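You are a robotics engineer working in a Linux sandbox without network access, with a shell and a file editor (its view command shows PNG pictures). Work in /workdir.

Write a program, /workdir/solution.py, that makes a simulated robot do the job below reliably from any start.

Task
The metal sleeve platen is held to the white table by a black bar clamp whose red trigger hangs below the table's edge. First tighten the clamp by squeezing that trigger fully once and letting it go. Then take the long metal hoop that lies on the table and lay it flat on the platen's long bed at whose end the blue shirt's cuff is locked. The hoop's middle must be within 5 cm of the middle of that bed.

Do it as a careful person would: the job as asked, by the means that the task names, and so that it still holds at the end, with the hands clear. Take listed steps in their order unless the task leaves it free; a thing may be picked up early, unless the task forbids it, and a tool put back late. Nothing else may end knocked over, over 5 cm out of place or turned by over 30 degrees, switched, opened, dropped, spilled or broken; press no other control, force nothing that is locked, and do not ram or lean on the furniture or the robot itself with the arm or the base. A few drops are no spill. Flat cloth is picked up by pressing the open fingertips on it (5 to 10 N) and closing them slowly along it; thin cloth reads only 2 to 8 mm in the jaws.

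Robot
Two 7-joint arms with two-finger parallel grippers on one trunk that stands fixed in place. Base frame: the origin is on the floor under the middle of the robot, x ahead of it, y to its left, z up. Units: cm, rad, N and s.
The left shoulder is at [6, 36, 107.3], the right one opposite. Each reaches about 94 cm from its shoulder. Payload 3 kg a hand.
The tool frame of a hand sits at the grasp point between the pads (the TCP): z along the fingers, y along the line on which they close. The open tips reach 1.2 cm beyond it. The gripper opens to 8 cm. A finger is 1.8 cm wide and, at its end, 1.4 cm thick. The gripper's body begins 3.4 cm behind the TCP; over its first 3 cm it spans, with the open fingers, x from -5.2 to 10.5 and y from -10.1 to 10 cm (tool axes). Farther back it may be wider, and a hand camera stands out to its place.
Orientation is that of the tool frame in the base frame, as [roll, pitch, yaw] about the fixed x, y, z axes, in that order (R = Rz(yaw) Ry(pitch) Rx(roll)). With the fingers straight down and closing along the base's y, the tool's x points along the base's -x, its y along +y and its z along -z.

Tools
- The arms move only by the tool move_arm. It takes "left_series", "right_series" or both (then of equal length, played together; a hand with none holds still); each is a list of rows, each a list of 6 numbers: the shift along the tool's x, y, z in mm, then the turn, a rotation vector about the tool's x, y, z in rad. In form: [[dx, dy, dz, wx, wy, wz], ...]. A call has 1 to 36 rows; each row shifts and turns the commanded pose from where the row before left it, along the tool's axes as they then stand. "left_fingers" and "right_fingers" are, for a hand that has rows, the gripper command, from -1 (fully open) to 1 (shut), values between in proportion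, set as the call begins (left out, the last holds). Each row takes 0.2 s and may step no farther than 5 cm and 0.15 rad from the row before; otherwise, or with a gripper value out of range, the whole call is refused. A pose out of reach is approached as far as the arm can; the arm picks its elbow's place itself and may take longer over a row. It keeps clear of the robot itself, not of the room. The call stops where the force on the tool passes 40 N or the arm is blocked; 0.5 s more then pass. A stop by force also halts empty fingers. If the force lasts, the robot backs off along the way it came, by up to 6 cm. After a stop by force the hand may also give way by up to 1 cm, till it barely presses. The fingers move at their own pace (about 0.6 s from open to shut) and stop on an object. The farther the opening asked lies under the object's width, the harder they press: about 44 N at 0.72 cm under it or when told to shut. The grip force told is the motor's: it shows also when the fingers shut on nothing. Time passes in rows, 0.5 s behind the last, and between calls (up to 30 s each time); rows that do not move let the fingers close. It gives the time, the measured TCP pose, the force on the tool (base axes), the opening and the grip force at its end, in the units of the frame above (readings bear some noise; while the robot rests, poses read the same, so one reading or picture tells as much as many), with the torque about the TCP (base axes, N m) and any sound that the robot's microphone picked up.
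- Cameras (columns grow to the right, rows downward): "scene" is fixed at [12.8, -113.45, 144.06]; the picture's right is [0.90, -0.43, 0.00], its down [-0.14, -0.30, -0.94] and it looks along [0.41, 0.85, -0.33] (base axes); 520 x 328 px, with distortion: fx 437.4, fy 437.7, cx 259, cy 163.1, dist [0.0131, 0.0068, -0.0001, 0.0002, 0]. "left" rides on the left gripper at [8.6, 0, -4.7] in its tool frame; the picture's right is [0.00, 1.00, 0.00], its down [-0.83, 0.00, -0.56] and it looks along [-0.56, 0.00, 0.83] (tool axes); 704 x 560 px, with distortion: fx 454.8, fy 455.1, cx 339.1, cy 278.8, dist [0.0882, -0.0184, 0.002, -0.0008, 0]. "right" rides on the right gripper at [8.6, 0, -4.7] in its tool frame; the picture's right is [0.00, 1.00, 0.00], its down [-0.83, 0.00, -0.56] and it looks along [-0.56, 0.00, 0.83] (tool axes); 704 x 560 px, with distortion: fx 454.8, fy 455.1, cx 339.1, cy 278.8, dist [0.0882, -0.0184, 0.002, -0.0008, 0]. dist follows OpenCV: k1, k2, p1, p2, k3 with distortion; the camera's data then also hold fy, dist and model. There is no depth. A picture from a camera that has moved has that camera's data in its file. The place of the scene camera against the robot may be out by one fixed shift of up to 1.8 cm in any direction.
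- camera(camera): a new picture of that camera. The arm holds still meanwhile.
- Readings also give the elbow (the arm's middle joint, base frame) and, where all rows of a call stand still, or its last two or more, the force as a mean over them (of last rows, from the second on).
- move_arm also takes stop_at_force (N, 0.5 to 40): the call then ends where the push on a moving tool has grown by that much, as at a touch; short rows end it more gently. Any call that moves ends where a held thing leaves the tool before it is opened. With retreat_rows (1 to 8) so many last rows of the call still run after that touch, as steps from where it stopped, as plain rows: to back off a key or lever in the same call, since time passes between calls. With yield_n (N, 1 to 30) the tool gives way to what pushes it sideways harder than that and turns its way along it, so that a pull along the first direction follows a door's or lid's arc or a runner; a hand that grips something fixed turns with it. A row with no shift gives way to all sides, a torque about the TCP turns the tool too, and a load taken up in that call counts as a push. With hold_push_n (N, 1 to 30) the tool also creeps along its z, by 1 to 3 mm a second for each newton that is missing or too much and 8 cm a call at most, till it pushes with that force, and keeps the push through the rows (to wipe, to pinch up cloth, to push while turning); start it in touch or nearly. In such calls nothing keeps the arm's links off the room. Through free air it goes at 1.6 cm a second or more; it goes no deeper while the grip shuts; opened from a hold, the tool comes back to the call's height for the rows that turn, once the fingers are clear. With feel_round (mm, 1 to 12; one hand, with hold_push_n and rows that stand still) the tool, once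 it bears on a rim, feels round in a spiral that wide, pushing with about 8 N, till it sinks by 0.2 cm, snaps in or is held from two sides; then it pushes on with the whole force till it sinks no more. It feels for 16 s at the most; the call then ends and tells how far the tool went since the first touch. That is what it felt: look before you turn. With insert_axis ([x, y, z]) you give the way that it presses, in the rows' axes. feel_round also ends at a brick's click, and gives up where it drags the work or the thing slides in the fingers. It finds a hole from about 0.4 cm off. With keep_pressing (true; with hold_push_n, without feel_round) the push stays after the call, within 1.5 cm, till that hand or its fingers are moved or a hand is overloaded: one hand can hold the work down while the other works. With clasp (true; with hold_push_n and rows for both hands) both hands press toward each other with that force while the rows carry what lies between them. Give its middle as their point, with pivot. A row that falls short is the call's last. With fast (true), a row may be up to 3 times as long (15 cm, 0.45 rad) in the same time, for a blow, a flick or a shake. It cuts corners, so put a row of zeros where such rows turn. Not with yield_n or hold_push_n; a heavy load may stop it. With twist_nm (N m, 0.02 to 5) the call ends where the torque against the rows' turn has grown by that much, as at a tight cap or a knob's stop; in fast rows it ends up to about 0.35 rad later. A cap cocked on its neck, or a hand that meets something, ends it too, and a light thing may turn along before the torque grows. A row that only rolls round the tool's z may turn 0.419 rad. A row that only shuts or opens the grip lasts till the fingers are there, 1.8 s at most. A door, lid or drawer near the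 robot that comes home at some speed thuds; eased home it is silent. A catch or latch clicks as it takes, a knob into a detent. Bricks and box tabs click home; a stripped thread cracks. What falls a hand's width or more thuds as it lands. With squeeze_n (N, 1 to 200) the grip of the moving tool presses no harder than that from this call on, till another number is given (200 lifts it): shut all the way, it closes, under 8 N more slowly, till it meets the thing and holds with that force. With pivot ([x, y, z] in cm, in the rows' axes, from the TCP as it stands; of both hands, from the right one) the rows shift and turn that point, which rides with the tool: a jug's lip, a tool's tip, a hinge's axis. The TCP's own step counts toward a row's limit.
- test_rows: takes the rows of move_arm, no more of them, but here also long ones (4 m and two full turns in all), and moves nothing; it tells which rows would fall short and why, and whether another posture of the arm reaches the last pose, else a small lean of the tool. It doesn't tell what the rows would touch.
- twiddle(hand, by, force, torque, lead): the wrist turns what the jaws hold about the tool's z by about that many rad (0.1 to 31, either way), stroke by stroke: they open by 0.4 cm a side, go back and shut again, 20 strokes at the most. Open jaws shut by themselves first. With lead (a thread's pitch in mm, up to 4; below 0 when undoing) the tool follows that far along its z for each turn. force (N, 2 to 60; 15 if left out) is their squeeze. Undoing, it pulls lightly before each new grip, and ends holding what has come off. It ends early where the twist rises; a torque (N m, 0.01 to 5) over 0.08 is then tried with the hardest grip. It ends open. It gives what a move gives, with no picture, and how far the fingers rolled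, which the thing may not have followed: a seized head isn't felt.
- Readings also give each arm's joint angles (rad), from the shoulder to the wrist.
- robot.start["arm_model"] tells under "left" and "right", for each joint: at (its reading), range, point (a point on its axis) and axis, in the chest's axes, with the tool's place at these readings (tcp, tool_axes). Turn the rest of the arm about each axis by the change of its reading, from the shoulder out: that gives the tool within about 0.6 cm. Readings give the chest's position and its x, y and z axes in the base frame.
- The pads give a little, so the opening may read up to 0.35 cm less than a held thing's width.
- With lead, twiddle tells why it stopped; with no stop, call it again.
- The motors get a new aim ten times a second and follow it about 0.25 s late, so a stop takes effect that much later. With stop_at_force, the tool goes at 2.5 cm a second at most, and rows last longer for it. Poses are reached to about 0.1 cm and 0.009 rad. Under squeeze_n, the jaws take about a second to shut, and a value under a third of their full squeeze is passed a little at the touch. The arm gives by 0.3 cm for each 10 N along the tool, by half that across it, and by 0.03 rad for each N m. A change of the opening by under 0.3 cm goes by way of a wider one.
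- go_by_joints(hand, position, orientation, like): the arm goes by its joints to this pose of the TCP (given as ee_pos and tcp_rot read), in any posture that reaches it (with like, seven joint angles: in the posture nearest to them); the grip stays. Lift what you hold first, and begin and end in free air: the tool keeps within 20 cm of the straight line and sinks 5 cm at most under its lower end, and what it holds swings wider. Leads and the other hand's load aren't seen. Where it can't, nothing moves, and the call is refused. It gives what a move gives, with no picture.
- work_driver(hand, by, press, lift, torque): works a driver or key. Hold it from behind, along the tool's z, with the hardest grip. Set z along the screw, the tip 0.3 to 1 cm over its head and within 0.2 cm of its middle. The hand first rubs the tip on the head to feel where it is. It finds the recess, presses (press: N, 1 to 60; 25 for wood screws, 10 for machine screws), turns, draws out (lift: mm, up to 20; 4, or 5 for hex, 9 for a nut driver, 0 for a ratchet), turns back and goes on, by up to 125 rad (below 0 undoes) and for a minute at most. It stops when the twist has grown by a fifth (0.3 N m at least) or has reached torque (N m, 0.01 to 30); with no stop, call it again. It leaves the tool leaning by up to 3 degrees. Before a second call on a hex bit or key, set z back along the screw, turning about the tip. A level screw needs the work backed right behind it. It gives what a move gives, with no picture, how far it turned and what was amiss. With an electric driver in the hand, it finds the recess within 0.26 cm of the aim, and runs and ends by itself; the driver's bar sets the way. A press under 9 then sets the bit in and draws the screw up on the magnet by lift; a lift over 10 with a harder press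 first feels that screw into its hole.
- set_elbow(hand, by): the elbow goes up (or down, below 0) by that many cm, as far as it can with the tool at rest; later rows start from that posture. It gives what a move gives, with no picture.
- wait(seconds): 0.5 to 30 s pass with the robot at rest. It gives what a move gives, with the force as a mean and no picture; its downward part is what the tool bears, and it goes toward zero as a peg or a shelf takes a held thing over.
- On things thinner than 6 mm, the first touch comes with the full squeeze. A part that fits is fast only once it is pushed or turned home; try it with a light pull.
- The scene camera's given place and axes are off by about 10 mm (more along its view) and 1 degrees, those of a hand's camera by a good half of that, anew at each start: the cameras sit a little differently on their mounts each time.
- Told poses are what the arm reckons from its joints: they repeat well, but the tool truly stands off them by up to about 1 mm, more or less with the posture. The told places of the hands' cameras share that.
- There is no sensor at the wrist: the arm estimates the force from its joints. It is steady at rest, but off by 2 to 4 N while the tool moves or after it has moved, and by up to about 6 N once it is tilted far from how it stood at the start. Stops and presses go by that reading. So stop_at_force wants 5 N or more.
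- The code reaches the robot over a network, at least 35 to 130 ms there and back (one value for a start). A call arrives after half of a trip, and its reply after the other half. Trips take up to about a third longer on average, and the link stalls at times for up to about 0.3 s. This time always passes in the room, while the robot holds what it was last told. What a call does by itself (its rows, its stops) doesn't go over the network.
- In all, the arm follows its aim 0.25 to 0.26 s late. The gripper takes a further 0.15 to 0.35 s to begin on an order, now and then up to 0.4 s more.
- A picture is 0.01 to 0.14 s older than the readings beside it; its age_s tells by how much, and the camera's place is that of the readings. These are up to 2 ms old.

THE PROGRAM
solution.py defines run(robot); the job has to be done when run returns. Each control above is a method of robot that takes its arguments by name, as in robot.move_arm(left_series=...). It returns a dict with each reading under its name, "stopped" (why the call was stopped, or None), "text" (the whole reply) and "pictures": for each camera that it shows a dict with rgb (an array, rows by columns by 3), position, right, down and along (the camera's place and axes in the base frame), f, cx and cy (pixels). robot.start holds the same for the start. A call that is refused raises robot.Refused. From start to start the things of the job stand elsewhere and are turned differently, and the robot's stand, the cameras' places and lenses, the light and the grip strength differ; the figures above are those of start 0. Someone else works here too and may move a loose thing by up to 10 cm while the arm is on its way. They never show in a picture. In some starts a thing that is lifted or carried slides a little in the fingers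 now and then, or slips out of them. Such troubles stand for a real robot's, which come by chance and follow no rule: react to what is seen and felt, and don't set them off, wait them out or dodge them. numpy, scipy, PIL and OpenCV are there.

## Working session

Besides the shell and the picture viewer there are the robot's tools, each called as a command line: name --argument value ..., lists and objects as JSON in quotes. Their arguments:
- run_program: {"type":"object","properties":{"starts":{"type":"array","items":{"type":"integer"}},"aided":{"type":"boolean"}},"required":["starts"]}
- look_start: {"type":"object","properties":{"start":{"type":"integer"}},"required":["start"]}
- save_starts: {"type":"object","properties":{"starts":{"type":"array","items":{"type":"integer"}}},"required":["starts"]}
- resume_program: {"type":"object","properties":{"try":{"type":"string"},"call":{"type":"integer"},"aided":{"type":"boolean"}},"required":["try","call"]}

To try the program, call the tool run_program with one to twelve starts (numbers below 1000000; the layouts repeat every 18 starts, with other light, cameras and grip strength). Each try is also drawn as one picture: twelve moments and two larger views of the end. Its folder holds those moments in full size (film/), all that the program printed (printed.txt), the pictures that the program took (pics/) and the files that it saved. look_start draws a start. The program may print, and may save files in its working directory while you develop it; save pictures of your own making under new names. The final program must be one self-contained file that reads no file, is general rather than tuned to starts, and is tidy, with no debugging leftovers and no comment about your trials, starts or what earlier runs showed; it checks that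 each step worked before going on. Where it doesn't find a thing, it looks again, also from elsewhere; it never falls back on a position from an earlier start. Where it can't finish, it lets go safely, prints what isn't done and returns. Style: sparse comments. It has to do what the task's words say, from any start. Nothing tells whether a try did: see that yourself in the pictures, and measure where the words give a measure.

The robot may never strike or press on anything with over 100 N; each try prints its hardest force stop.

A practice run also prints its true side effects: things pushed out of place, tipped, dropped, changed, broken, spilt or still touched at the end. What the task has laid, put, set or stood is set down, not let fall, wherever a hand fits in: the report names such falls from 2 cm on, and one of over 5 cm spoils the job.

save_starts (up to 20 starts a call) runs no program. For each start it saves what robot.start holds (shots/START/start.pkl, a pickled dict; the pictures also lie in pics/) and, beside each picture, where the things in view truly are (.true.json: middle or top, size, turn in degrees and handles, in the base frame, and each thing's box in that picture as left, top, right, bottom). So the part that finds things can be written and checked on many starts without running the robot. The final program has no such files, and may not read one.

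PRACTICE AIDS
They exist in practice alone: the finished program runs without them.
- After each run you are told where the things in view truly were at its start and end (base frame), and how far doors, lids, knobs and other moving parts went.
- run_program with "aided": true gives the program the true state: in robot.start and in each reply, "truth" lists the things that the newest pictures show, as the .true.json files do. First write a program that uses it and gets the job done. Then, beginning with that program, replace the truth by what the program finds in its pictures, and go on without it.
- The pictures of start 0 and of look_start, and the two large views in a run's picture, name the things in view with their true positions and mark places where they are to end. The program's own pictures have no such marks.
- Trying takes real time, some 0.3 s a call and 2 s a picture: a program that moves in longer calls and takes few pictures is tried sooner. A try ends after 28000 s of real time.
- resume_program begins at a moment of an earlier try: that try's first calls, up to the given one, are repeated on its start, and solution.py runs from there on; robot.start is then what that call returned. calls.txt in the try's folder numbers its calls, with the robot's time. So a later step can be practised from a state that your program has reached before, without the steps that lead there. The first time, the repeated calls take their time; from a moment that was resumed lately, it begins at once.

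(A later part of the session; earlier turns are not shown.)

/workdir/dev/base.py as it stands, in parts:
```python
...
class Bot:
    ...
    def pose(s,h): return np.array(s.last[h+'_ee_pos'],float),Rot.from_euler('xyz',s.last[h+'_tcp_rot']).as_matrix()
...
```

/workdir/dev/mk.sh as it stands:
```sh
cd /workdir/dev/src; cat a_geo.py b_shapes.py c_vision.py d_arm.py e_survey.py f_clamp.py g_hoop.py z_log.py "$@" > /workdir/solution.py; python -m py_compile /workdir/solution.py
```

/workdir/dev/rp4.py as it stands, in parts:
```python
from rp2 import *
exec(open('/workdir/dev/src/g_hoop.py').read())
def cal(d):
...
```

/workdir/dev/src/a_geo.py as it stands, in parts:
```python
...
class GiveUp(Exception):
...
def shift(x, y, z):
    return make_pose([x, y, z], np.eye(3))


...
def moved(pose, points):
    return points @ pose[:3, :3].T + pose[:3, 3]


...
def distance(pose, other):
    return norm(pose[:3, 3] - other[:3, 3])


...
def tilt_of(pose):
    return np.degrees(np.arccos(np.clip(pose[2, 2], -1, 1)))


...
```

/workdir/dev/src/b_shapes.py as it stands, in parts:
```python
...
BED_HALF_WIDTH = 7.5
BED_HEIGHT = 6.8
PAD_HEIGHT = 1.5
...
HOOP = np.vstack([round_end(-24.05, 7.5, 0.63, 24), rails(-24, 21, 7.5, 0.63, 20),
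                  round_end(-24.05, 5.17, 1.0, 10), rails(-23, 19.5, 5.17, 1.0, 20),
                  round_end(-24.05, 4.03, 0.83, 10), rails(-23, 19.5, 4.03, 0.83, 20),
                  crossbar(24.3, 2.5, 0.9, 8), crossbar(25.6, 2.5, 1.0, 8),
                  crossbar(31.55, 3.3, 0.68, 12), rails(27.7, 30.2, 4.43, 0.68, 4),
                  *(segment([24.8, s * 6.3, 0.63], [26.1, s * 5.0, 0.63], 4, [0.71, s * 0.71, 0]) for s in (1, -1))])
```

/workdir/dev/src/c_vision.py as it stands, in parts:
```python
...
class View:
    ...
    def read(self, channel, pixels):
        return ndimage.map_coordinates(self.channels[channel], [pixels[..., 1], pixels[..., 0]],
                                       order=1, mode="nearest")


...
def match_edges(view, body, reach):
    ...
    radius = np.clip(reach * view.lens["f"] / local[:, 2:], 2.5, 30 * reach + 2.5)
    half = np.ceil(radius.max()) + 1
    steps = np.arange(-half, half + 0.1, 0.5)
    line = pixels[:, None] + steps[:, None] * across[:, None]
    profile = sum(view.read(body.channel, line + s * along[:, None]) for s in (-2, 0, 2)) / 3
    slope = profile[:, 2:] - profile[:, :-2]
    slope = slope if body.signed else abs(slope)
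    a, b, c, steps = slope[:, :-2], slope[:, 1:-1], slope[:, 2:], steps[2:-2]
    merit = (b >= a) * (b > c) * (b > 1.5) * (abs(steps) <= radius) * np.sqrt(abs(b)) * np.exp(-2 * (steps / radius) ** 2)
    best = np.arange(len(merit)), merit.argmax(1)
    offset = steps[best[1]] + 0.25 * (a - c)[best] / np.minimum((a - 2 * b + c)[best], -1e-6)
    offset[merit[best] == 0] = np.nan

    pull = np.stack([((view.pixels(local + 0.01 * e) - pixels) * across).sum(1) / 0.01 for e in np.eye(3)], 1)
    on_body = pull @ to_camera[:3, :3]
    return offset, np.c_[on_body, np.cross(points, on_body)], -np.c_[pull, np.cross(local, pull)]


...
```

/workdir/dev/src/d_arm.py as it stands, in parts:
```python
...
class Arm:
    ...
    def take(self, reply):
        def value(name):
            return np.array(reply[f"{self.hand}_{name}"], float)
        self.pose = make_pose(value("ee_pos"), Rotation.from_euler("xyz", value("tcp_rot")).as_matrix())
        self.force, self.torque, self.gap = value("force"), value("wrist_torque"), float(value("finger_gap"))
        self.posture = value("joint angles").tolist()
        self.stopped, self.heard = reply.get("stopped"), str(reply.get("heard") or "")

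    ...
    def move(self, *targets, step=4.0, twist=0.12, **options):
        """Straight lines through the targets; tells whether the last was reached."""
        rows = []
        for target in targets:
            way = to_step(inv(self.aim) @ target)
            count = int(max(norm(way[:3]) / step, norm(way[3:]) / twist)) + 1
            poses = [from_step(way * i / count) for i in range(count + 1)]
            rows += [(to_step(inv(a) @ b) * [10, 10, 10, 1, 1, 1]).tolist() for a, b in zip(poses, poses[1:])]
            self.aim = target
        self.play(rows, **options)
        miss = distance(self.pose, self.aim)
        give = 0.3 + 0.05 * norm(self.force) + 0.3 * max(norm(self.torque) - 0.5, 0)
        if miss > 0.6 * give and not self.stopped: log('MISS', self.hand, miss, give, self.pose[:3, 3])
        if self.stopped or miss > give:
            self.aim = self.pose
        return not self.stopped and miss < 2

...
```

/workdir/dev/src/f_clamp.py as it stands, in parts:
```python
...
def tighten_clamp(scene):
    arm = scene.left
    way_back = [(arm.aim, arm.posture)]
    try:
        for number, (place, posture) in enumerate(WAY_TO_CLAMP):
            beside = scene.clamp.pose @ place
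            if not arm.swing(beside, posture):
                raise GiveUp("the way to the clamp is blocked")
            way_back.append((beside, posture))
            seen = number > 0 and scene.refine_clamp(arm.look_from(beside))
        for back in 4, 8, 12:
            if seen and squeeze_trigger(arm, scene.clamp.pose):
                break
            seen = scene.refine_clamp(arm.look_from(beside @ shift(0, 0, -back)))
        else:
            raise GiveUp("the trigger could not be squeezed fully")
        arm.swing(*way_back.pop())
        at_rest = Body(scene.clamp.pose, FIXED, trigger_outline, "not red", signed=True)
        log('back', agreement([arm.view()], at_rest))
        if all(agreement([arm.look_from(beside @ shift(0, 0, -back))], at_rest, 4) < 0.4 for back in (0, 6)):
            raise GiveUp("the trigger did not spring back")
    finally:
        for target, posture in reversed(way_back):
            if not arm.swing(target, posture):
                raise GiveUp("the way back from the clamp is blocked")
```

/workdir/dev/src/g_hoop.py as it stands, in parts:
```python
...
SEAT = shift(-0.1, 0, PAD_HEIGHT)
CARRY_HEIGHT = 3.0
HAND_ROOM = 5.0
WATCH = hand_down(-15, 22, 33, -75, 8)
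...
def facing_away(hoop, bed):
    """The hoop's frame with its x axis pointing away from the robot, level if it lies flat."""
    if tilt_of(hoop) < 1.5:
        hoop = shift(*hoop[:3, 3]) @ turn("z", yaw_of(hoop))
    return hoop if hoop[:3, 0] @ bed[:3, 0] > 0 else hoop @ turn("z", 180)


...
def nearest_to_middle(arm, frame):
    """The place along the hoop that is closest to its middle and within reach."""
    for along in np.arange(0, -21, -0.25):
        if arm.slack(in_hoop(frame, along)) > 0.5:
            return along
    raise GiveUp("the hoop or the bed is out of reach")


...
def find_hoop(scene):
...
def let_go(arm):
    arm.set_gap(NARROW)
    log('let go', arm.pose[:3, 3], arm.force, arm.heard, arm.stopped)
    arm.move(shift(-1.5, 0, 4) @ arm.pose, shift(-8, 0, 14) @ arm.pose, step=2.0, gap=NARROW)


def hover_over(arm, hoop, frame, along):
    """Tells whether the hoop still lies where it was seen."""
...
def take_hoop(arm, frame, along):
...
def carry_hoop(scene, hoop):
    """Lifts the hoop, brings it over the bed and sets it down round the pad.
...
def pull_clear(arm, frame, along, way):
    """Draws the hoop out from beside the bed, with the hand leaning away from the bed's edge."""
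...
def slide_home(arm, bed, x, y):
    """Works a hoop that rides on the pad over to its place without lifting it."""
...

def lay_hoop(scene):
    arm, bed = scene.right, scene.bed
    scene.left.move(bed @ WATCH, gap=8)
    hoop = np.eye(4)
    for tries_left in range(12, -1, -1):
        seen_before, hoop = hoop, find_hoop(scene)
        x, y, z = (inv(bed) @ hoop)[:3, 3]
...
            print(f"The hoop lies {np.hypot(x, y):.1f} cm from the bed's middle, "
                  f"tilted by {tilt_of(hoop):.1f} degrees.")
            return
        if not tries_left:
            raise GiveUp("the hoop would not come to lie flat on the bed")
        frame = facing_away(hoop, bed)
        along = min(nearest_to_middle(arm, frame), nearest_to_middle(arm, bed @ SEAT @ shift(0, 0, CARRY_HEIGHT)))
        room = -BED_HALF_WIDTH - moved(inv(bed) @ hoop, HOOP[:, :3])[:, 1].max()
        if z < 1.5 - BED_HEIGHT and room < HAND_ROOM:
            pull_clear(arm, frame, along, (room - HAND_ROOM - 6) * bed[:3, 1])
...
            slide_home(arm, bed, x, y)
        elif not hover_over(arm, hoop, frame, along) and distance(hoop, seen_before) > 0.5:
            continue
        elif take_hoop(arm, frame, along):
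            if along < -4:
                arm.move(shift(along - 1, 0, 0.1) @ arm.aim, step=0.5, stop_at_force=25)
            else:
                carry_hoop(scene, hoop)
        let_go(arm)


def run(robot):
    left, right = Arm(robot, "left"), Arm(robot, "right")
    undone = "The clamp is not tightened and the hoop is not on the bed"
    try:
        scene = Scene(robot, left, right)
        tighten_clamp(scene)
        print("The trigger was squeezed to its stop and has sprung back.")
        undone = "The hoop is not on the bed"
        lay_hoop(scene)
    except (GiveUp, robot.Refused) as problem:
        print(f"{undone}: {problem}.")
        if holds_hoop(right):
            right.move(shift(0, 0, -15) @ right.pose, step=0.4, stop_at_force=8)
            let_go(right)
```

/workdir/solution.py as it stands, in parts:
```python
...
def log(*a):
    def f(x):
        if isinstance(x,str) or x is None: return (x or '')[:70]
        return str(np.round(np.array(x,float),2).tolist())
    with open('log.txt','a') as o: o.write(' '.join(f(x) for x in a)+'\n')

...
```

```bash
cd /workdir/runs && for d in 02[5-7]_* 030_*; do echo -n "$d: "; grep "  sq" $d/log.txt | awk '{printf "%s/%.1f ", $3, $4; last=$0} END {print " |", substr(last, index(last,"["))}' | cut -c30-220; done
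```

```text
025_start101: 8.17/3.6 20.54/3.5 22.32/4.2 23.83/4.1 24.46/4.4 25.19/4.4 26.2/4.7 26.49/5.1 26.56/5.6  | [-8.3, 0.3, -23.7] 6.34  
025_start102: 7.74/3.2 20.43/3.7 22.38/3.7 24.23/4.1 24.91/4.4 25.53/4.4 26.29/4.3 26.64/4.8 26.87/5.5  | [-4.8, 0.0, -27.9] 6.35  
025_start103: 7.88/3.1 20.61/3.4 22.11/3.6 23.81/3.7 24.63/3.9 25.38/3.9 26.0/4.4 26.02/5.1 26.11/5.6  | [-6.1, 1.4, -26.9] 6.18  
025_start106: 8.05/3.5 20.7/3.7 22.3/3.9 23.99/4.2 24.43/4.2 25.25/4.4 26.08/4.5 26.57/4.7 26.63/5.2  | [-4.2, -3.0, -22.6] 6.31  
025_start107: 7.48/3.4 20.17/3.5 22.08/3.6 23.57/4.0 24.53/4.2 25.24/4.3 26.08/4.3 26.31/5.0 26.34/5.6  | [-3.4, -4.6, -22.8] 6.23  
025_start109: .82/2.9 20.24/3.1 21.97/3.2 23.7/3.4 24.67/3.6 25.25/3.8 26.17/3.9 26.54/4.6 26.75/5.2 26.75/5.8  | [-4.8, -2.4, -27.0] 6.34  
026_start100: 7.78/3.3 20.07/3.3 21.92/3.7 23.73/3.9 24.61/3.9 25.43/4.0 26.01/4.4 26.07/5.3  | [-5.0, -2.4, -23.1] 6.19  
026_start104: 8.39/3.5 20.89/3.9 22.41/4.2 24.1/4.1 24.95/4.1 25.45/4.3 26.37/4.6 26.6/5.2  | [-5.3, -0.3, -21.8] 6.3  
026_start105: 8.01/3.5 20.81/3.8 22.39/3.7 23.78/4.0 24.68/4.3 25.33/4.2 26.17/4.5 26.41/5.0 26.59/5.6  | [-6.2, -0.8, -26.0] 6.26  
026_start107: 7.8/3.6 20.21/3.8 22.24/4.0 23.58/4.0 24.22/4.3 25.15/4.3 26.08/4.5 26.16/5.3  | [-2.7, -3.9, -24.3] 6.21  
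026_start111: 7.92/3.0 20.59/3.2 22.16/3.5 23.9/3.8 24.77/4.0 25.52/4.1 26.14/4.2 26.35/4.9 26.44/5.5  | [-2.4, -7.0, -25.1] 6.24  
027_start101: 7.76/2.9 20.4/3.5 22.0/3.7 23.62/3.9 24.32/4.0 25.35/4.2 25.9/4.1 26.37/4.9 26.5/5.3  | [-3.0, -2.2, -26.2] 6.28  
027_start104: 7.71/3.5 20.43/3.7 22.17/4.0 23.86/3.8 24.5/4.0 25.11/4.2 26.03/4.4 26.56/4.8 26.84/5.6  | [-4.8, -2.3, -26.4] 6.33  
027_start107: 8.07/3.3 20.47/3.6 22.28/4.1 23.76/4.1 24.68/4.3 25.03/4.2 25.94/4.3 26.26/4.7 26.39/5.4  | [-6.9, 0.2, -25.0] 6.26  
027_start109: .56/3.1 20.49/3.6 22.05/3.7 24.11/4.0 24.87/4.0 25.57/4.1 26.39/4.3 26.63/4.5 26.82/5.5  | [-3.8, -2.4, -26.9] 6.37  
027_start29: 7.41/3.3 20.05/3.5 21.79/4.0 23.5/4.1 24.37/4.1 25.06/4.2 25.89/4.4 26.01/5.0 26.09/5.6  | [-4.1, -2.1, -25.5] 6.19  
030_start102: 7.36/3.3 20.13/3.4 21.79/3.5 23.8/4.0 24.6/4.1 25.38/4.1 26.0/4.2 26.42/4.9 26.47/5.5  | [-6.7, -0.7, -27.1] 6.31  
030_start111: 7.63/3.4 20.21/3.8 21.94/3.8 23.51/4.0 24.3/4.0 25.3/4.2 25.93/4.3 26.21/4.8 26.42/5.6  | [-1.3, -5.6, -26.0] 6.26  
030_start29: 8.12/3.3 20.93/3.8 22.48/3.8 24.19/4.0 24.77/3.9 25.45/4.2 26.08/4.1 26.34/4.9 26.47/5.3  | [-7.4, -0.9, -24.2] 6.27  
030_start34: 7.36/3.3 20.09/3.7 21.85/4.0 23.41/4.1 24.08/4.1 25.22/4.4 25.98/4.6 26.16/5.2  | [-1.5, -1.1, -26.9] 6.23  
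```

```bash
cd /workdir/dev && python - <<'E'
def sub(f,a,b):
    s=open('src/'+f).read(); assert s.count(a)==1,(f,a); open('src/'+f,'w').write(s.replace(a,b))
sub('d_arm.py','give = 0.3 + 0.05','give = 0.4 + 0.05')
sub('d_arm.py','''        if miss > 0.6 * give and not self.stopped: log('MISS', self.hand, miss, give, self.pose[:3, 3])\n''','')
sub('d_arm.py','''self.stopped, self.heard = reply.get("stopped"), str(reply.get("heard") or "")''','''self.stopped = reply.get("stopped")''')
sub('f_clamp.py','at_rest, 4) < 0.4','at_rest, 6) < 0.4')
for f in 'f_clamp.py','g_hoop.py':
    s=open('src/'+f).read(); open('src/'+f,'w').write(s.replace(' arm.heard,',''))
sub('g_hoop.py','''def lay_hoop(scene):
    arm, bed = scene.right, scene.bed
    scene.left.move(bed @ WATCH, gap=8)
    hoop = np.eye(4)
    for tries_left in range(12, -1, -1):
        seen_before, hoop = hoop, find_hoop(scene)
        x, y, z = (inv(bed) @ hoop)[:3, 3]
        if np.hypot(x, y) < 4.2 and abs(z) < 2.5 and tilt_of(hoop) < 4:
            print(f"The hoop lies {np.hypot(x, y):.1f} cm from the bed's middle, "
                  f"tilted by {tilt_of(hoop):.1f} degrees.")
            return
        if not tries_left:
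            raise GiveUp("the hoop would not come to lie flat on the bed")
''','@@@\n')
s=open('src/g_hoop.py').read()
a=s.index('@@@'); b=s.index('def run(')
s=s[:a]+'''def handle_hoop(scene, hoop, seen_twice):
    """One go at the hoop, chosen by how it lies."""
    arm, bed = scene.right, scene.bed
    x, y, z = (inv(bed) @ hoop)[:3, 3]
    room = -BED_HALF_WIDTH - moved(inv(bed) @ hoop, HOOP[:, :3])[:, 1].max()
    frame = facing_away(hoop, bed)
    along = min(nearest_to_middle(arm, frame), nearest_to_middle(arm, bed @ SEAT @ shift(0, 0, CARRY_HEIGHT)))
    if z < 1.5 - BED_HEIGHT and room < HAND_ROOM:
        pull_clear(arm, frame, along, (room - HAND_ROOM - 6) * bed[:3, 1])
    elif abs(y) < 4 and abs(x) < 12 and -1 < z < PAD_HEIGHT - 0.3:
        slide_home(arm, bed, x, y)
    elif not hover_over(arm, hoop, frame, along) and not seen_twice:
        return
    elif take_hoop(arm, frame, along):
        if along < -4:  # too far off to be lifted in balance: draw it nearer first
            arm.move(shift(along - 1, 0, 0.1) @ arm.aim, step=0.5, stop_at_force=25)
        else:
            carry_hoop(scene, hoop)
    let_go(arm)


def lay_hoop(scene):
    scene.left.move(scene.bed @ WATCH, gap=8)
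    hoop = np.eye(4)
    for goes_left in range(12, -1, -1):
        before, hoop = hoop, find_hoop(scene)
        x, y, z = (inv(scene.bed) @ hoop)[:3, 3]
        if np.hypot(x, y) < 4.2 and abs(z) < 2.5 and tilt_of(hoop) < 4:
            print(f"The hoop lies {np.hypot(x, y):.1f} cm from the bed's middle, "
                  f"tilted by {tilt_of(hoop):.1f} degrees.")
            return
        if goes_left:
            handle_hoop(scene, hoop, distance(hoop, before) < 0.5)
    raise GiveUp("the hoop would not come to lie flat on the bed")


'''+s[b:]
open('src/g_hoop.py','w').write(s)
E
cat > final.sh <<'E'
cd /workdir/dev/src; cat a_geo.py b_shapes.py c_vision.py d_arm.py e_survey.py f_clamp.py g_hoop.py | grep -v "^ *log(" > /workdir/solution.py; python -m py_compile /workdir/solution.py
E
sh final.sh; cd ..; python -m pyflakes solution.py 2>&1 | head; awk 'length>120{print FILENAME": "FNR}' solution.py; grep -n "log\|open(\|truth" solution.py; python - <<'E'
import ast,re
s=open('/workdir/solution.py').read(); t=ast.parse(s)
names={n.name for n in ast.walk(t) if isinstance(n,(ast.FunctionDef,ast.ClassDef))}|{n.id for n in ast.walk(t) if isinstance(n,ast.Name) and isinstance(n.ctx,ast.Store)}
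print([n for n in names if len(re.findall(r'\b'+n+r'\b',s))<2])
E
sed -n '/- the hoop$/,$p' solution.py
```

```text
python3.13: No module named pyflakes
solution.py: 244
['run']
# ---------------------------------------------------------------- the hoop
# One rail alone would roll out of the jaws, so the fingers are spread inside the hoop near its middle.

LEAN = 18
TIP_HEIGHT = 1.45
NARROW = 1.5
SEAT = shift(-0.1, 0, PAD_HEIGHT)
CARRY_HEIGHT = 3.0
HAND_ROOM = 5.0
WATCH = hand_down(-15, 22, 33, -75, 8)
HOOP_VIEWS = [hand_down(-18, -34, 34), hand_down(-24, -14, 30, 10), hand_down(-18, -56, 32, 15),
              hand_down(-30, -30, 40, -15)]


def holds_hoop(arm):
    return 4.9 < arm.gap < 6.2


def facing_away(hoop, bed):
    """The hoop's frame with its x axis pointing away from the robot, level if it lies flat."""
    if tilt_of(hoop) < 1.5:
        hoop = shift(*hoop[:3, 3]) @ turn("z", yaw_of(hoop))
    return hoop if hoop[:3, 0] @ bed[:3, 0] > 0 else hoop @ turn("z", 180)


def in_hoop(frame, along, height=0.0):
    return frame @ hand_down(along, 0, TIP_HEIGHT + height, lean=LEAN)


def nearest_to_middle(arm, frame):
    """The place along the hoop that is closest to its middle and within reach."""
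    for along in np.arange(0, -21, -0.25):
        if arm.slack(in_hoop(frame, along)) > 0.5:
            return along
    raise GiveUp("the hoop or the bed is out of reach")


def locate_hoop(bed, views):
    """Agreement and pose of the hoop: on the table, on the bed or leaning between the two."""
    pose = search_plane(views[:1], HOOP, bed @ shift(10, -36, -BED_HEIGHT), 30, range(0, 360, 2))[1]
    results = [best_fit(views, HOOP, [pose], [2, 2, 0.2, 0.7, 0.3, 3])]
    planes = [bed @ shift(0, 0, z) for z in (0.6, 1.3)]
    planes += [bed @ shift(0, 0, 1) @ turn("x", roll) for roll in (-8, 8)]
    planes += [bed @ shift(0, -BED_HALF_WIDTH, 0.3) @ turn("x", roll) for roll in (12, 24, 36, 48)]
    for plane in planes:
        if best_of(results)[0] > 0.75:
            break
        pose = search_plane(views[:1], HOOP, plane, 14, [a + b for a in (0, 180) for b in range(-30, 31, 2)])[1]
        poses = [pose @ shift(x, 0, 0) @ turn("y", pitch) @ turn("z", yaw)
                 for x in (0, -2, 2) for pitch in (0, -2, 2) for yaw in (0, 180)]
        results.append(best_fit(views, HOOP, poses, [3, 3, 1, 8, 3, 5], 1.0))
    return best_of(results)


def find_hoop(scene):
    places = [scene.bed @ place for place in HOOP_VIEWS]
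    if abs((inv(scene.bed) @ scene.right.pose)[1, 3]) < 12:
        places[:2] = places[1::-1]
    for place in places:
        score, hoop = locate_hoop(scene.bed, [scene.right.look_from(place), scene.left.view()])
        if score > 0.6:
            return hoop
    raise GiveUp("the hoop was not found")


def let_go(arm):
    arm.set_gap(NARROW)
    arm.move(shift(-1.5, 0, 4) @ arm.pose, shift(-8, 0, 14) @ arm.pose, step=2.0, gap=NARROW)


def hover_over(arm, hoop, frame, along):
    """Tells whether the hoop still lies where it was seen."""
    hover = shift(0, 0, 10) @ in_hoop(frame, along - 5)
    arm.move(hover, hover, hover, gap=NARROW)
    score, now = best_fit([arm.view()], HOOP, [hoop], [0.3, 0.3, 0.2, 0.5, 0.2, 0.5], 0.4)
    return score > 0.4 and distance(now, hoop) < 0.8


def take_hoop(arm, frame, along):
    if arm.move(in_hoop(frame, along, 3), step=2.0):
        arm.move(in_hoop(frame, along, -0.9), step=0.25, stop_at_force=6)
    height = (inv(frame) @ arm.pose)[2, 3] - TIP_HEIGHT
    if height < 0.5:
        arm.move(in_hoop(frame, along, max(height + 0.1, -0.35)))
        arm.set_gap(8)
    return holds_hoop(arm)


def hoop_in_hand(scene, grip):
    """The hoop's pose in the right hand: as it was gripped, unless the left camera shows otherwise."""
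    tool, views = scene.right.pose, [scene.left.view()]
    poses = [tool @ grip @ shift(x, 0, 0) @ turn("y", pitch) for x in range(-12, 13) for pitch in (0, -4, 4)]
    score, hoop = best_fit(views, HOOP, poses, [2, 0.1, 0.3, 1, 3, 0.2], 0.8)
    unchanged = best_fit(views, HOOP, [tool @ grip], [0.1, 0.1, 0.3, 1, 0.7, 0.2])[0]
    if max(score, unchanged) < 0.45:
        return None
    return inv(tool) @ hoop if score > unchanged + 0.03 else grip


def carry_hoop(scene, hoop):
    """Lifts the hoop, brings it over the bed and sets it down round the pad.
    A hoop that hangs badly is put back where it lay."""
    arm, seat = scene.right, scene.bed @ SEAT
    start = arm.aim
    grip = inv(arm.pose) @ hoop
    grip[1, 3] = 0

    def over_seat(held, height):
        along = (inv(facing_away(arm.pose @ held, seat)) @ arm.pose)[0, 3]
        return in_hoop(seat, min(along, nearest_to_middle(arm, seat) + 0.4), height)

    above = over_seat(grip, CARRY_HEIGHT)
    lifted = hand_down(start[0, 3] - 1, start[1, 3], above[2, 3], yaw_of(start) + 180, LEAN)
    arm.move(shift(0, 0, 2) @ start, lifted, step=1.5, twist=0.06)
    held = hoop_in_hand(scene, grip) if holds_hoop(arm) and not arm.stopped else None
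    if held is not None and tilt_of(arm.pose @ held) < 4 and arm.move(above, step=2.5) and holds_hoop(arm):
        held = hoop_in_hand(scene, grip)
        held = grip if held is None else held
        arm.move(over_seat(held, 2), over_seat(held, 1.2), step=0.8)
        arm.move(over_seat(held, -0.15), step=0.25, stop_at_force=6)
        arm.move(shift(0, 0, 0.4) @ arm.pose)
    elif holds_hoop(arm):
        arm.move(lifted, step=2.5)
        arm.move(start, step=0.5, stop_at_force=10)


def pull_clear(arm, frame, along, way):
    """Draws the hoop out from beside the bed, with the hand leaning away from the bed's edge."""
    hook = frame @ shift(along, 0, TIP_HEIGHT) @ turn("x", 25) @ hand_down(0, 0, 0, lean=LEAN)
    if arm.move(shift(-4, -3, 14) @ hook, shift(0, 0, 3) @ hook, step=2.5, gap=NARROW):
        arm.move(hook, step=0.25, stop_at_force=6)
        start = shift(0, 0, 0.2) @ arm.pose
        arm.move(start, shift(*way) @ start, step=0.5, stop_at_force=25)


def slide_home(arm, bed, x, y):
    """Works a hoop that rides on the pad over to its place without lifting it."""
    seat = bed @ SEAT
    along = nearest_to_middle(arm, seat) - max(x, 0)
    arm.move(in_hoop(seat @ shift(x, y, 0), along - 4, 9), in_hoop(seat @ shift(x, y, 0), along, 3), gap=NARROW)
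    if arm.move(in_hoop(seat @ shift(x, y, 0), along, 0.1), step=0.3, stop_at_force=8):
        arm.move(in_hoop(seat @ shift(x, 0, 0), along, 0.1), step=0.3, stop_at_force=20)
        arm.set_gap(6.3)
        arm.move(in_hoop(seat, along, 0.1), step=0.4, stop_at_force=20)


def handle_hoop(scene, hoop, seen_twice):
    """One go at the hoop, chosen by how it lies."""
    arm, bed = scene.right, scene.bed
    x, y, z = (inv(bed) @ hoop)[:3, 3]
    room = -BED_HALF_WIDTH - moved(inv(bed) @ hoop, HOOP[:, :3])[:, 1].max()
    frame = facing_away(hoop, bed)
    along = min(nearest_to_middle(arm, frame), nearest_to_middle(arm, bed @ SEAT @ shift(0, 0, CARRY_HEIGHT)))
    if z < 1.5 - BED_HEIGHT and room < HAND_ROOM:
        pull_clear(arm, frame, along, (room - HAND_ROOM - 6) * bed[:3, 1])
    elif abs(y) < 4 and abs(x) < 12 and -1 < z < PAD_HEIGHT - 0.3:
        slide_home(arm, bed, x, y)
    elif not hover_over(arm, hoop, frame, along) and not seen_twice:
        return
    elif take_hoop(arm, frame, along):
        if along < -4:  # too far off to be lifted in balance: draw it nearer first
            arm.move(shift(along - 1, 0, 0.1) @ arm.aim, step=0.5, stop_at_force=25)
        else:
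            carry_hoop(scene, hoop)
    let_go(arm)


def lay_hoop(scene):
    scene.left.move(scene.bed @ WATCH, gap=8)
    hoop = np.eye(4)
    for goes_left in range(12, -1, -1):
        before, hoop = hoop, find_hoop(scene)
        x, y, z = (inv(scene.bed) @ hoop)[:3, 3]
        if np.hypot(x, y) < 4.2 and abs(z) < 2.5 and tilt_of(hoop) < 4:
            print(f"The hoop lies {np.hypot(x, y):.1f} cm from the bed's middle, "
                  f"tilted by {tilt_of(hoop):.1f} degrees.")
            return
        if goes_left:
            handle_hoop(scene, hoop, distance(hoop, before) < 0.5)
    raise GiveUp("the hoop would not come to lie flat on the bed")


def run(robot):
    left, right = Arm(robot, "left"), Arm(robot, "right")
    undone = "The clamp is not tightened and the hoop is not on the bed"
    try:
        scene = Scene(robot, left, right)
        tighten_clamp(scene)
        print("The trigger was squeezed to its stop and has sprung back.")
        undone = "The hoop is not on the bed"
        lay_hoop(scene)
    except (GiveUp, robot.Refused) as problem:
        print(f"{undone}: {problem}.")
        if holds_hoop(right):
            right.move(shift(0, 0, -15) @ right.pose, step=0.4, stop_at_force=8)
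            let_go(right)
```

```bash
cd /workdir/dev && python - <<'E'
def sub(f,a,b):
    s=open('src/'+f).read(); assert s.count(a)==1,(f,a); open('src/'+f,'w').write(s.replace(a,b))
sub('g_hoop.py','''    along = min(nearest_to_middle(arm, frame), nearest_to_middle(arm, bed @ SEAT @ shift(0, 0, CARRY_HEIGHT)))
''','''    reachable = nearest_to_middle(arm, frame)
    along = min(reachable, nearest_to_middle(arm, bed @ SEAT @ shift(0, 0, CARRY_HEIGHT)))
''')
sub('g_hoop.py','if along < -4:','if reachable < -4:')
sub('g_hoop.py','shift(along - 1, 0, 0.1)','shift(reachable - 1, 0, 0.1)')
sub('g_hoop.py','''        arm.move(shift(0, 0, 0.4) @ arm.pose)''','''        arm.move(shift(0, 0, 0.4) @ arm.pose)  # takes the fingertips' load off the pad''')
sub('c_vision.py','''    merit = (b >= a) * (b > c) * (b > 1.5) * (abs(steps) <= radius) * np.sqrt(abs(b)) * np.exp(-2 * (steps / radius) ** 2)
''','''    peaks = (b >= a) & (b > c) & (b > 1.5) & (abs(steps) <= radius)
    merit = peaks * np.sqrt(abs(b)) * np.exp(-2 * (steps / radius) ** 2)
''')
E
sh final.sh
```

```text
(no output)
```

run_program --starts '[1800,1801,1802,1803,1804,1805,1806,1807,1808,1809,1810,1811]'

```text
start 1800: the program ran to its end; ended at 117 s after 71 calls; force stops 0; side effects: none; picture: runs/031_start1800/film.png
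truly, at the start (base frame, cm): clamp trigger middle [53.7, 29.6, 69.1], turned to -0.0 degrees (shut 0.0, open 24.0); sleeve hoop middle [92.1, -23.4, 90.6], turned 28.0 degrees; first sleeve bed top [79.3, 9.2, 96.8], turned 0.0 degrees; bar clamp middle [67.2, 29.6, 79.1], turned 0.0 degrees; sleeve platen middle [82.3, 29.1, 94.1], turned 0.0 degrees
truly, at the end (base frame, cm): clamp trigger middle [53.7, 29.6, 69.1], turned to -0.0 degrees (shut 0.0, open 24.0); sleeve hoop middle [79.6, 9.1, 97.9], turned -1.0 degrees; first sleeve bed top [79.3, 9.2, 96.8], turned 0.0 degrees; bar clamp middle [67.2, 29.6, 79.1], turned 0.0 degrees; sleeve platen middle [82.3, 29.1, 94.1], turned 0.0 degrees
truly, parts that move: clamp trigger turns from 0 (shut) to 24 (open) degrees: -0 at the start, -0 to 24 on the way, -0 at the end; clamp release button slides from 0 (shut) to 6 (open) mm: -0 at the start, -0 to -0 on the way, -0 at the end; clamp jaw slides from 0 (shut) to -105 (open) mm: 0.5 at the start, 0.5 to 0.7 on the way, 0.7 at the end; first cuff lock turns from 0 (shut) to 100 (open) degrees: 0.7 at the start, 0.7 to 0.7 on the way, 0.7 at the end
The trigger was squeezed to its stop and has sprung back.
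The hoop lies 0.3 cm from the bed's middle, tilted by 1.0 degrees.

start 1801: the program ran to its end; ended at 116 s after 71 calls; force stops 0; side effects: none; picture: runs/031_start1801/film.png
truly, at the start (base frame, cm): clamp trigger middle [48.7, 24.6, 69.1], turned to -0.0 degrees (shut 0.0, open 24.0); sleeve hoop middle [81.2, -38.7, 90.6], turned -8.0 degrees; first sleeve bed top [74.3, 4.2, 96.8], turned 0.0 degrees; bar clamp middle [62.2, 24.6, 79.1], turned 0.0 degrees; sleeve platen middle [77.3, 24.1, 94.1], turned 0.0 degrees; clamp release button middle [54.3, 22.4, 80.6], slid to -0.0 (shut 0.0, open 0.6); clamp jaw middle [55.9, 24.6, 77.4], slid to 0.05 (shut 0.0, open -10.5)
truly, at the end (base frame, cm): clamp trigger middle [48.7, 24.6, 69.1], turned to -0.0 degrees (shut 0.0, open 24.0); sleeve hoop middle [74.3, 4.0, 98.0], turned 0.0 degrees; first sleeve bed top [74.3, 4.2, 96.8], turned 0.0 degrees; bar clamp middle [62.2, 24.6, 79.1], turned 0.0 degrees; sleeve platen middle [77.3, 24.1, 94.1], turned 0.0 degrees
truly, parts that move: clamp trigger turns from 0 (shut) to 24 (open) degrees: -0 at the start, -0 to 24 on the way, -0 at the end; clamp release button slides from 0 (shut) to 6 (open) mm: -0 at the start, -0 to -0 on the way, -0 at the end; clamp jaw slides from 0 (shut) to -105 (open) mm: 0.5 at the start, 0.5 to 0.7 on the way, 0.7 at the end; first cuff lock turns from 0 (shut) to 100 (open) degrees: 0.7 at the start, 0.7 to 0.7 on the way, 0.7 at the end
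The trigger was squeezed to its stop and has sprung back.
The hoop lies 0.1 cm from the bed's middle, tilted by 1.2 degrees.

start 1802: the program ran to its end; ended at 220 s after 125 calls; force stops 0; side effects: none; picture: runs/031_start1802/film.png
truly, at the start (base frame, cm): clamp trigger middle [43.7, 24.6, 69.1], turned to -0.0 degrees (shut 0.0, open 24.0); sleeve hoop middle [94.0, -28.0, 90.6], turned -149.0 degrees; first sleeve bed top [69.3, 4.2, 96.8], turned 0.0 degrees; bar clamp middle [57.2, 24.6, 79.1], turned 0.0 degrees; sleeve platen middle [72.3, 24.1, 94.1], turned 0.0 degrees; clamp release button middle [49.3, 22.4, 80.6], slid to -0.0 (shut 0.0, open 0.6)
truly, at the end (base frame, cm): clamp trigger middle [43.7, 24.6, 69.1], turned to -0.0 degrees (shut 0.0, open 24.0); sleeve hoop middle [94.0, -28.0, 90.6], turned -149.0 degrees; first sleeve bed top [69.3, 4.2, 96.8], turned 0.0 degrees; bar clamp middle [57.2, 24.6, 79.1], turned 0.0 degrees; sleeve platen middle [72.3, 24.1, 94.1], turned 0.0 degrees
truly, parts that move: clamp trigger turns from 0 (shut) to 24 (open) degrees: -0 at the start, -0 to 24 on the way, -0 at the end; clamp release button slides from 0 (shut) to 6 (open) mm: -0 at the start, -0 to -0 on the way, -0 at the end; clamp jaw slides from 0 (shut) to -105 (open) mm: 0.5 at the start, 0.5 to 0.7 on the way, 0.7 at the end; first cuff lock turns from 0 (shut) to 100 (open) degrees: 0.7 at the start, 0.7 to 0.7 on the way, 0.7 at the end
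The trigger was squeezed to its stop and has sprung back.
The hoop is not on the bed: the hoop would not come to lie flat on the bed.

start 1803: the program ran to its end; ended at 110 s after 70 calls; force stops 0; side effects: none; picture: runs/031_start1803/film.png
truly, at the start (base frame, cm): clamp trigger middle [53.7, 24.6, 69.1], turned to -0.0 degrees (shut 0.0, open 24.0); sleeve hoop middle [85.5, -30.4, 90.6], turned -12.0 degrees; first sleeve bed top [79.3, 4.2, 96.8], turned 0.0 degrees; bar clamp middle [67.2, 24.6, 79.1], turned 0.0 degrees; sleeve platen middle [82.3, 24.1, 94.1], turned 0.0 degrees; clamp release button middle [59.3, 22.4, 80.6], slid to -0.0 (shut 0.0, open 0.6); clamp jaw middle [60.9, 24.6, 77.4], slid to 0.05 (shut 0.0, open -10.5)
truly, at the end (base frame, cm): clamp trigger middle [53.7, 24.6, 69.1], turned to -0.0 degrees (shut 0.0, open 24.0); sleeve hoop middle [79.3, 4.1, 98.0], turned 0.0 degrees; first sleeve bed top [79.3, 4.2, 96.8], turned 0.0 degrees; bar clamp middle [67.2, 24.6, 79.1], turned 0.0 degrees; sleeve platen middle [82.3, 24.1, 94.1], turned 0.0 degrees
truly, parts that move: clamp trigger turns from 0 (shut) to 24 (open) degrees: -0 at the start, -0 to 24 on the way, -0 at the end; clamp release button slides from 0 (shut) to 6 (open) mm: -0 at the start, -0 to -0 on the way, -0 at the end; clamp jaw slides from 0 (shut) to -105 (open) mm: 0.5 at the start, 0.5 to 0.7 on the way, 0.7 at the end; first cuff lock turns from 0 (shut) to 100 (open) degrees: 0.7 at the start, 0.7 to 0.7 on the way, 0.7 at the end
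The trigger was squeezed to its stop and has sprung back.
The hoop lies 0.1 cm from the bed's middle, tilted by 1.2 degrees.

start 1804: the program ran to its end; ended at 113 s after 71 calls; force stops 0; side effects: none; picture: runs/031_start1804/film.png
truly, at the start (base frame, cm): clamp trigger middle [48.7, 24.6, 69.1], turned to -0.0 degrees (shut 0.0, open 24.0); sleeve hoop middle [87.5, -35.4, 90.6], turned 165.0 degrees; first sleeve bed top [74.3, 4.2, 96.8], turned 0.0 degrees; bar clamp middle [62.2, 24.6, 79.1], turned 0.0 degrees; sleeve platen middle [77.3, 24.1, 94.1], turned 0.0 degrees; clamp release button middle [54.3, 22.4, 80.6], slid to -0.0 (shut 0.0, open 0.6)
truly, at the end (base frame, cm): clamp trigger middle [48.7, 24.6, 69.1], turned to -0.0 degrees (shut 0.0, open 24.0); sleeve hoop middle [73.9, 3.9, 98.3], turned 180.0 degrees; first sleeve bed top [74.3, 4.2, 96.8], turned 0.0 degrees; bar clamp middle [62.2, 24.6, 79.1], turned 0.0 degrees; sleeve platen middle [77.3, 24.1, 94.1], turned 0.0 degrees
truly, parts that move: clamp trigger turns from 0 (shut) to 24 (open) degrees: -0 at the start, -0 to 24 on the way, -0 at the end; clamp release button slides from 0 (shut) to 6 (open) mm: -0 at the start, -0 to -0 on the way, -0 at the end; clamp jaw slides from 0 (shut) to -105 (open) mm: 0.5 at the start, 0.5 to 0.7 on the way, 0.7 at the end; first cuff lock turns from 0 (shut) to 100 (open) degrees: 0.7 at the start, 0.7 to 0.7 on the way, 0.7 at the end
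The trigger was squeezed to its stop and has sprung back.
The hoop lies 0.5 cm from the bed's middle, tilted by 1.6 degrees.

start 1805: the program ran to its end; ended at 114 s after 71 calls; force stops 0; side effects: none; picture: runs/031_start1805/film.png
truly, at the start (base frame, cm): clamp trigger middle [53.7, 29.6, 69.1], turned to -0.0 degrees (shut 0.0, open 24.0); sleeve hoop middle [86.5, -24.3, 90.6], turned -153.0 degrees; first sleeve bed top [79.3, 9.2, 96.8], turned 0.0 degrees; bar clamp middle [67.2, 29.6, 79.1], turned 0.0 degrees; sleeve platen middle [82.3, 29.1, 94.1], turned 0.0 degrees; clamp release button middle [59.3, 27.4, 80.6], slid to -0.0 (shut 0.0, open 0.6)
truly, at the end (base frame, cm): clamp trigger middle [53.7, 29.6, 69.1], turned to -0.0 degrees (shut 0.0, open 24.0); sleeve hoop middle [79.0, 8.9, 98.3], turned 180.0 degrees; first sleeve bed top [79.3, 9.2, 96.8], turned 0.0 degrees; bar clamp middle [67.2, 29.6, 79.1], turned 0.0 degrees; sleeve platen middle [82.3, 29.1, 94.1], turned 0.0 degrees
truly, parts that move: clamp trigger turns from 0 (shut) to 24 (open) degrees: -0 at the start, -0 to 24 on the way, -0 at the end; clamp release button slides from 0 (shut) to 6 (open) mm: -0 at the start, -0 to -0 on the way, -0 at the end; clamp jaw slides from 0 (shut) to -105 (open) mm: 0.5 at the start, 0.5 to 0.7 on the way, 0.7 at the end; first cuff lock turns from 0 (shut) to 100 (open) degrees: 0.7 at the start, 0.7 to 0.7 on the way, 0.7 at the end
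The trigger was squeezed to its stop and has sprung back.
The hoop lies 0.4 cm from the bed's middle, tilted by 1.4 degrees.

start 1806: the program ran to its end; ended at 120 s after 71 calls; force stops 0; side effects: none; picture: runs/031_start1806/film.png
truly, at the start (base frame, cm): clamp trigger middle [53.7, 19.6, 69.1], turned to -0.0 degrees (shut 0.0, open 24.0); sleeve hoop middle [93.4, -31.7, 90.6], turned 14.0 degrees; first sleeve bed top [79.3, -0.8, 96.8], turned 0.0 degrees; bar clamp middle [67.2, 19.6, 79.1], turned 0.0 degrees; sleeve platen middle [82.3, 19.1, 94.1], turned 0.0 degrees; clamp release button middle [59.3, 17.4, 80.6], slid to -0.0 (shut 0.0, open 0.6)
truly, at the end (base frame, cm): clamp trigger middle [53.7, 19.6, 69.1], turned to -0.0 degrees (shut 0.0, open 24.0); sleeve hoop middle [79.6, -1.0, 97.9], turned -1.0 degrees; first sleeve bed top [79.3, -0.8, 96.8], turned 0.0 degrees; bar clamp middle [67.2, 19.6, 79.1], turned 0.0 degrees; sleeve platen middle [82.3, 19.1, 94.1], turned 0.0 degrees
truly, parts that move: clamp trigger turns from 0 (shut) to 24 (open) degrees: -0 at the start, -0 to 24 on the way, -0 at the end; clamp release button slides from 0 (shut) to 6 (open) mm: -0 at the start, -0 to -0 on the way, -0 at the end; clamp jaw slides from 0 (shut) to -105 (open) mm: 0.5 at the start, 0.5 to 0.7 on the way, 0.7 at the end; first cuff lock turns from 0 (shut) to 100 (open) degrees: 0.7 at the start, 0.7 to 0.7 on the way, 0.7 at the end
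The trigger was squeezed to its stop and has sprung back.
The hoop lies 0.2 cm from the bed's middle, tilted by 0.9 degrees.

start 1807: the program ran to its end; ended at 120 s after 70 calls; force stops 0; side effects: none; picture: runs/031_start1807/film.png
truly, at the start (base frame, cm): clamp trigger middle [43.7, 24.6, 69.1], turned to -0.0 degrees (shut 0.0, open 24.0); sleeve hoop middle [81.0, -34.3, 90.6], turned -149.0 degrees; first sleeve bed top [69.3, 4.2, 96.8], turned 0.0 degrees; sleeve platen middle [72.3, 24.1, 94.1], turned 0.0 degrees; bar clamp middle [57.2, 24.6, 79.1], turned 0.0 degrees
truly, at the end (base frame, cm): clamp trigger middle [43.7, 24.6, 69.1], turned to -0.0 degrees (shut 0.0, open 24.0); sleeve hoop middle [69.1, 3.9, 98.3], turned 180.0 degrees; first sleeve bed top [69.3, 4.2, 96.8], turned 0.0 degrees; bar clamp middle [57.2, 24.6, 79.1], turned 0.0 degrees; sleeve platen middle [72.3, 24.1, 94.1], turned 0.0 degrees
truly, parts that move: clamp trigger turns from 0 (shut) to 24 (open) degrees: -0 at the start, -0 to 24 on the way, -0 at the end; clamp release button slides from 0 (shut) to 6 (open) mm: -0 at the start, -0 to -0 on the way, -0 at the end; clamp jaw slides from 0 (shut) to -105 (open) mm: 0.5 at the start, 0.5 to 0.7 on the way, 0.7 at the end; first cuff lock turns from 0 (shut) to 100 (open) degrees: 0.7 at the start, 0.7 to 0.7 on the way, 0.7 at the end
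The trigger was squeezed to its stop and has sprung back.
The hoop lies 0.3 cm from the bed's middle, tilted by 1.5 degrees.

start 1808: the program ran to its end; ended at 116 s after 70 calls; force stops 0; side effects: none; picture: runs/031_start1808/film.png
truly, at the start (base frame, cm): clamp trigger middle [53.7, 24.6, 69.1], turned to -0.0 degrees (shut 0.0, open 24.0); sleeve hoop middle [91.8, -29.0, 90.6], turned -176.0 degrees; first sleeve bed top [79.3, 4.2, 96.8], turned 0.0 degrees; bar clamp middle [67.2, 24.6, 79.1], turned 0.0 degrees; sleeve platen middle [82.3, 24.1, 94.1], turned 0.0 degrees
truly, at the end (base frame, cm): clamp trigger middle [53.7, 24.6, 69.1], turned to -0.0 degrees (shut 0.0, open 24.0); sleeve hoop middle [79.0, 3.9, 98.3], turned 180.0 degrees; first sleeve bed top [79.3, 4.2, 96.8], turned 0.0 degrees; bar clamp middle [67.2, 24.6, 79.1], turned 0.0 degrees; sleeve platen middle [82.3, 24.1, 94.1], turned 0.0 degrees
truly, parts that move: clamp trigger turns from 0 (shut) to 24 (open) degrees: -0 at the start, -0 to 24 on the way, -0 at the end; clamp release button slides from 0 (shut) to 6 (open) mm: -0 at the start, -0 to -0 on the way, -0 at the end; clamp jaw slides from 0 (shut) to -105 (open) mm: 0.5 at the start, 0.5 to 0.7 on the way, 0.7 at the end; first cuff lock turns from 0 (shut) to 100 (open) degrees: 0.7 at the start, 0.7 to 0.7 on the way, 0.7 at the end
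The trigger was squeezed to its stop and has sprung back.
The hoop lies 0.4 cm from the bed's middle, tilted by 1.5 degrees.

start 1809: the program ran to its end; ended at 113 s after 71 calls; force stops 0; side effects: none; picture: runs/031_start1809/film.png
truly, at the start (base frame, cm): clamp trigger middle [48.7, 24.6, 69.1], turned to -0.0 degrees (shut 0.0, open 24.0); sleeve hoop middle [83.7, -24.1, 90.6], turned 11.0 degrees; first sleeve bed top [74.3, 4.2, 96.8], turned 0.0 degrees; bar clamp middle [62.2, 24.6, 79.1], turned 0.0 degrees; sleeve platen middle [77.3, 24.1, 94.1], turned 0.0 degrees; clamp release button middle [54.3, 22.4, 80.6], slid to -0.0 (shut 0.0, open 0.6); clamp jaw middle [55.9, 24.6, 77.4], slid to 0.05 (shut 0.0, open -10.5)
truly, at the end (base frame, cm): clamp trigger middle [48.7, 24.6, 69.1], turned to -0.0 degrees (shut 0.0, open 24.0); sleeve hoop middle [74.5, 3.9, 97.9], turned 0.0 degrees; first sleeve bed top [74.3, 4.2, 96.8], turned 0.0 degrees; bar clamp middle [62.2, 24.6, 79.1], turned 0.0 degrees; sleeve platen middle [77.3, 24.1, 94.1], turned 0.0 degrees
truly, parts that move: clamp trigger turns from 0 (shut) to 24 (open) degrees: -0 at the start, -0 to 24 on the way, -0 at the end; clamp release button slides from 0 (shut) to 6 (open) mm: -0 at the start, -0 to -0 on the way, -0 at the end; clamp jaw slides from 0 (shut) to -105 (open) mm: 0.5 at the start, 0.5 to 0.7 on the way, 0.7 at the end; first cuff lock turns from 0 (shut) to 100 (open) degrees: 0.7 at the start, 0.7 to 0.7 on the way, 0.7 at the end
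The trigger was squeezed to its stop and has sprung back.
The hoop lies 0.5 cm from the bed's middle, tilted by 1.3 degrees.

start 1810: the program ran to its end; ended at 118 s after 72 calls; force stops 0; side effects: none; picture: runs/031_start1810/film.png
truly, at the start (base frame, cm): clamp trigger middle [53.7, 29.6, 69.1], turned to -0.0 degrees (shut 0.0, open 24.0); sleeve hoop middle [85.4, -29.8, 90.6], turned -16.0 degrees; first sleeve bed top [79.3, 9.2, 96.8], turned 0.0 degrees; bar clamp middle [67.2, 29.6, 79.1], turned 0.0 degrees; sleeve platen middle [82.3, 29.1, 94.1], turned 0.0 degrees; clamp release button middle [59.3, 27.4, 80.6], slid to -0.0 (shut 0.0, open 0.6); clamp jaw middle [60.9, 29.6, 77.4], slid to 0.05 (shut 0.0, open -10.5)
truly, at the end (base frame, cm): clamp trigger middle [53.7, 29.6, 69.1], turned to -0.0 degrees (shut 0.0, open 24.0); sleeve hoop middle [78.8, 9.1, 98.1], turned 0.0 degrees; first sleeve bed top [79.3, 9.2, 96.8], turned 0.0 degrees; bar clamp middle [67.2, 29.6, 79.1], turned 0.0 degrees; sleeve platen middle [82.3, 29.1, 94.1], turned 0.0 degrees
truly, parts that move: clamp trigger turns from 0 (shut) to 24 (open) degrees: -0 at the start, -0 to 24 on the way, -0 at the end; clamp release button slides from 0 (shut) to 6 (open) mm: -0 at the start, -0 to -0 on the way, -0 at the end; clamp jaw slides from 0 (shut) to -105 (open) mm: 0.5 at the start, 0.5 to 0.7 on the way, 0.7 at the end; first cuff lock turns from 0 (shut) to 100 (open) degrees: 0.7 at the start, 0.7 to 0.7 on the way, 0.7 at the end
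The trigger was squeezed to its stop and has sprung back.
The hoop lies 0.5 cm from the bed's middle, tilted by 1.4 degrees.

start 1811: the program ran to its end; ended at 114 s after 71 calls; force stops 0; side effects: none; picture: runs/031_start1811/film.png
truly, at the start (base frame, cm): clamp trigger middle [53.7, 19.6, 69.1], turned to -0.0 degrees (shut 0.0, open 24.0); sleeve hoop middle [90.8, -41.1, 90.6], turned 28.0 degrees; first sleeve bed top [79.3, -0.8, 96.8], turned 0.0 degrees; bar clamp middle [67.2, 19.6, 79.1], turned 0.0 degrees; sleeve platen middle [82.3, 19.1, 94.1], turned 0.0 degrees; clamp release button middle [59.3, 17.4, 80.6], slid to -0.0 (shut 0.0, open 0.6); clamp jaw middle [60.9, 19.6, 77.4], slid to 0.05 (shut 0.0, open -10.5)
truly, at the end (base frame, cm): clamp trigger middle [53.7, 19.6, 69.1], turned to -0.0 degrees (shut 0.0, open 24.0); sleeve hoop middle [79.4, -0.9, 97.9], turned 0.0 degrees; first sleeve bed top [79.3, -0.8, 96.8], turned 0.0 degrees; bar clamp middle [67.2, 19.6, 79.1], turned 0.0 degrees; sleeve platen middle [82.3, 19.1, 94.1], turned 0.0 degrees
truly, parts that move: clamp trigger turns from 0 (shut) to 24 (open) degrees: -0 at the start, -0 to 24 on the way, -0 at the end; clamp release button slides from 0 (shut) to 6 (open) mm: -0 at the start, -0 to -0 on the way, -0 at the end; clamp jaw slides from 0 (shut) to -105 (open) mm: 0.5 at the start, 0.5 to 0.7 on the way, 0.7 at the end; first cuff lock turns from 0 (shut) to 100 (open) degrees: 0.7 at the start, 0.7 to 0.7 on the way, 0.7 at the end
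The trigger was squeezed to its stop and has sprung back.
The hoop lies 0.1 cm from the bed's middle, tilted by 1.2 degrees.
```

save_starts --starts '[1800,1801,1802,1803,1804,1805,1806,1807,1808,1809,1810,1811]'

```text
shots/1800: start.pkl, pics/000_scene.true.json, pics/000_right.true.json, pics/000_left.true.json
shots/1801: start.pkl, pics/000_scene.true.json, pics/000_right.true.json, pics/000_left.true.json
shots/1802: start.pkl, pics/000_scene.true.json, pics/000_right.true.json, pics/000_left.true.json
shots/1803: start.pkl, pics/000_scene.true.json, pics/000_right.true.json, pics/000_left.true.json
shots/1804: start.pkl, pics/000_scene.true.json, pics/000_right.true.json, pics/000_left.true.json
shots/1805: start.pkl, pics/000_scene.true.json, pics/000_right.true.json, pics/000_left.true.json
shots/1806: start.pkl, pics/000_scene.true.json, pics/000_right.true.json, pics/000_left.true.json
shots/1807: start.pkl, pics/000_scene.true.json, pics/000_right.true.json, pics/000_left.true.json
shots/1808: start.pkl, pics/000_scene.true.json, pics/000_right.true.json, pics/000_left.true.json
shots/1809: start.pkl, pics/000_scene.true.json, pics/000_right.true.json, pics/000_left.true.json
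shots/1810: start.pkl, pics/000_scene.true.json, pics/000_right.true.json, pics/000_left.true.json
shots/1811: start.pkl, pics/000_scene.true.json, pics/000_right.true.json, pics/000_left.true.json
```

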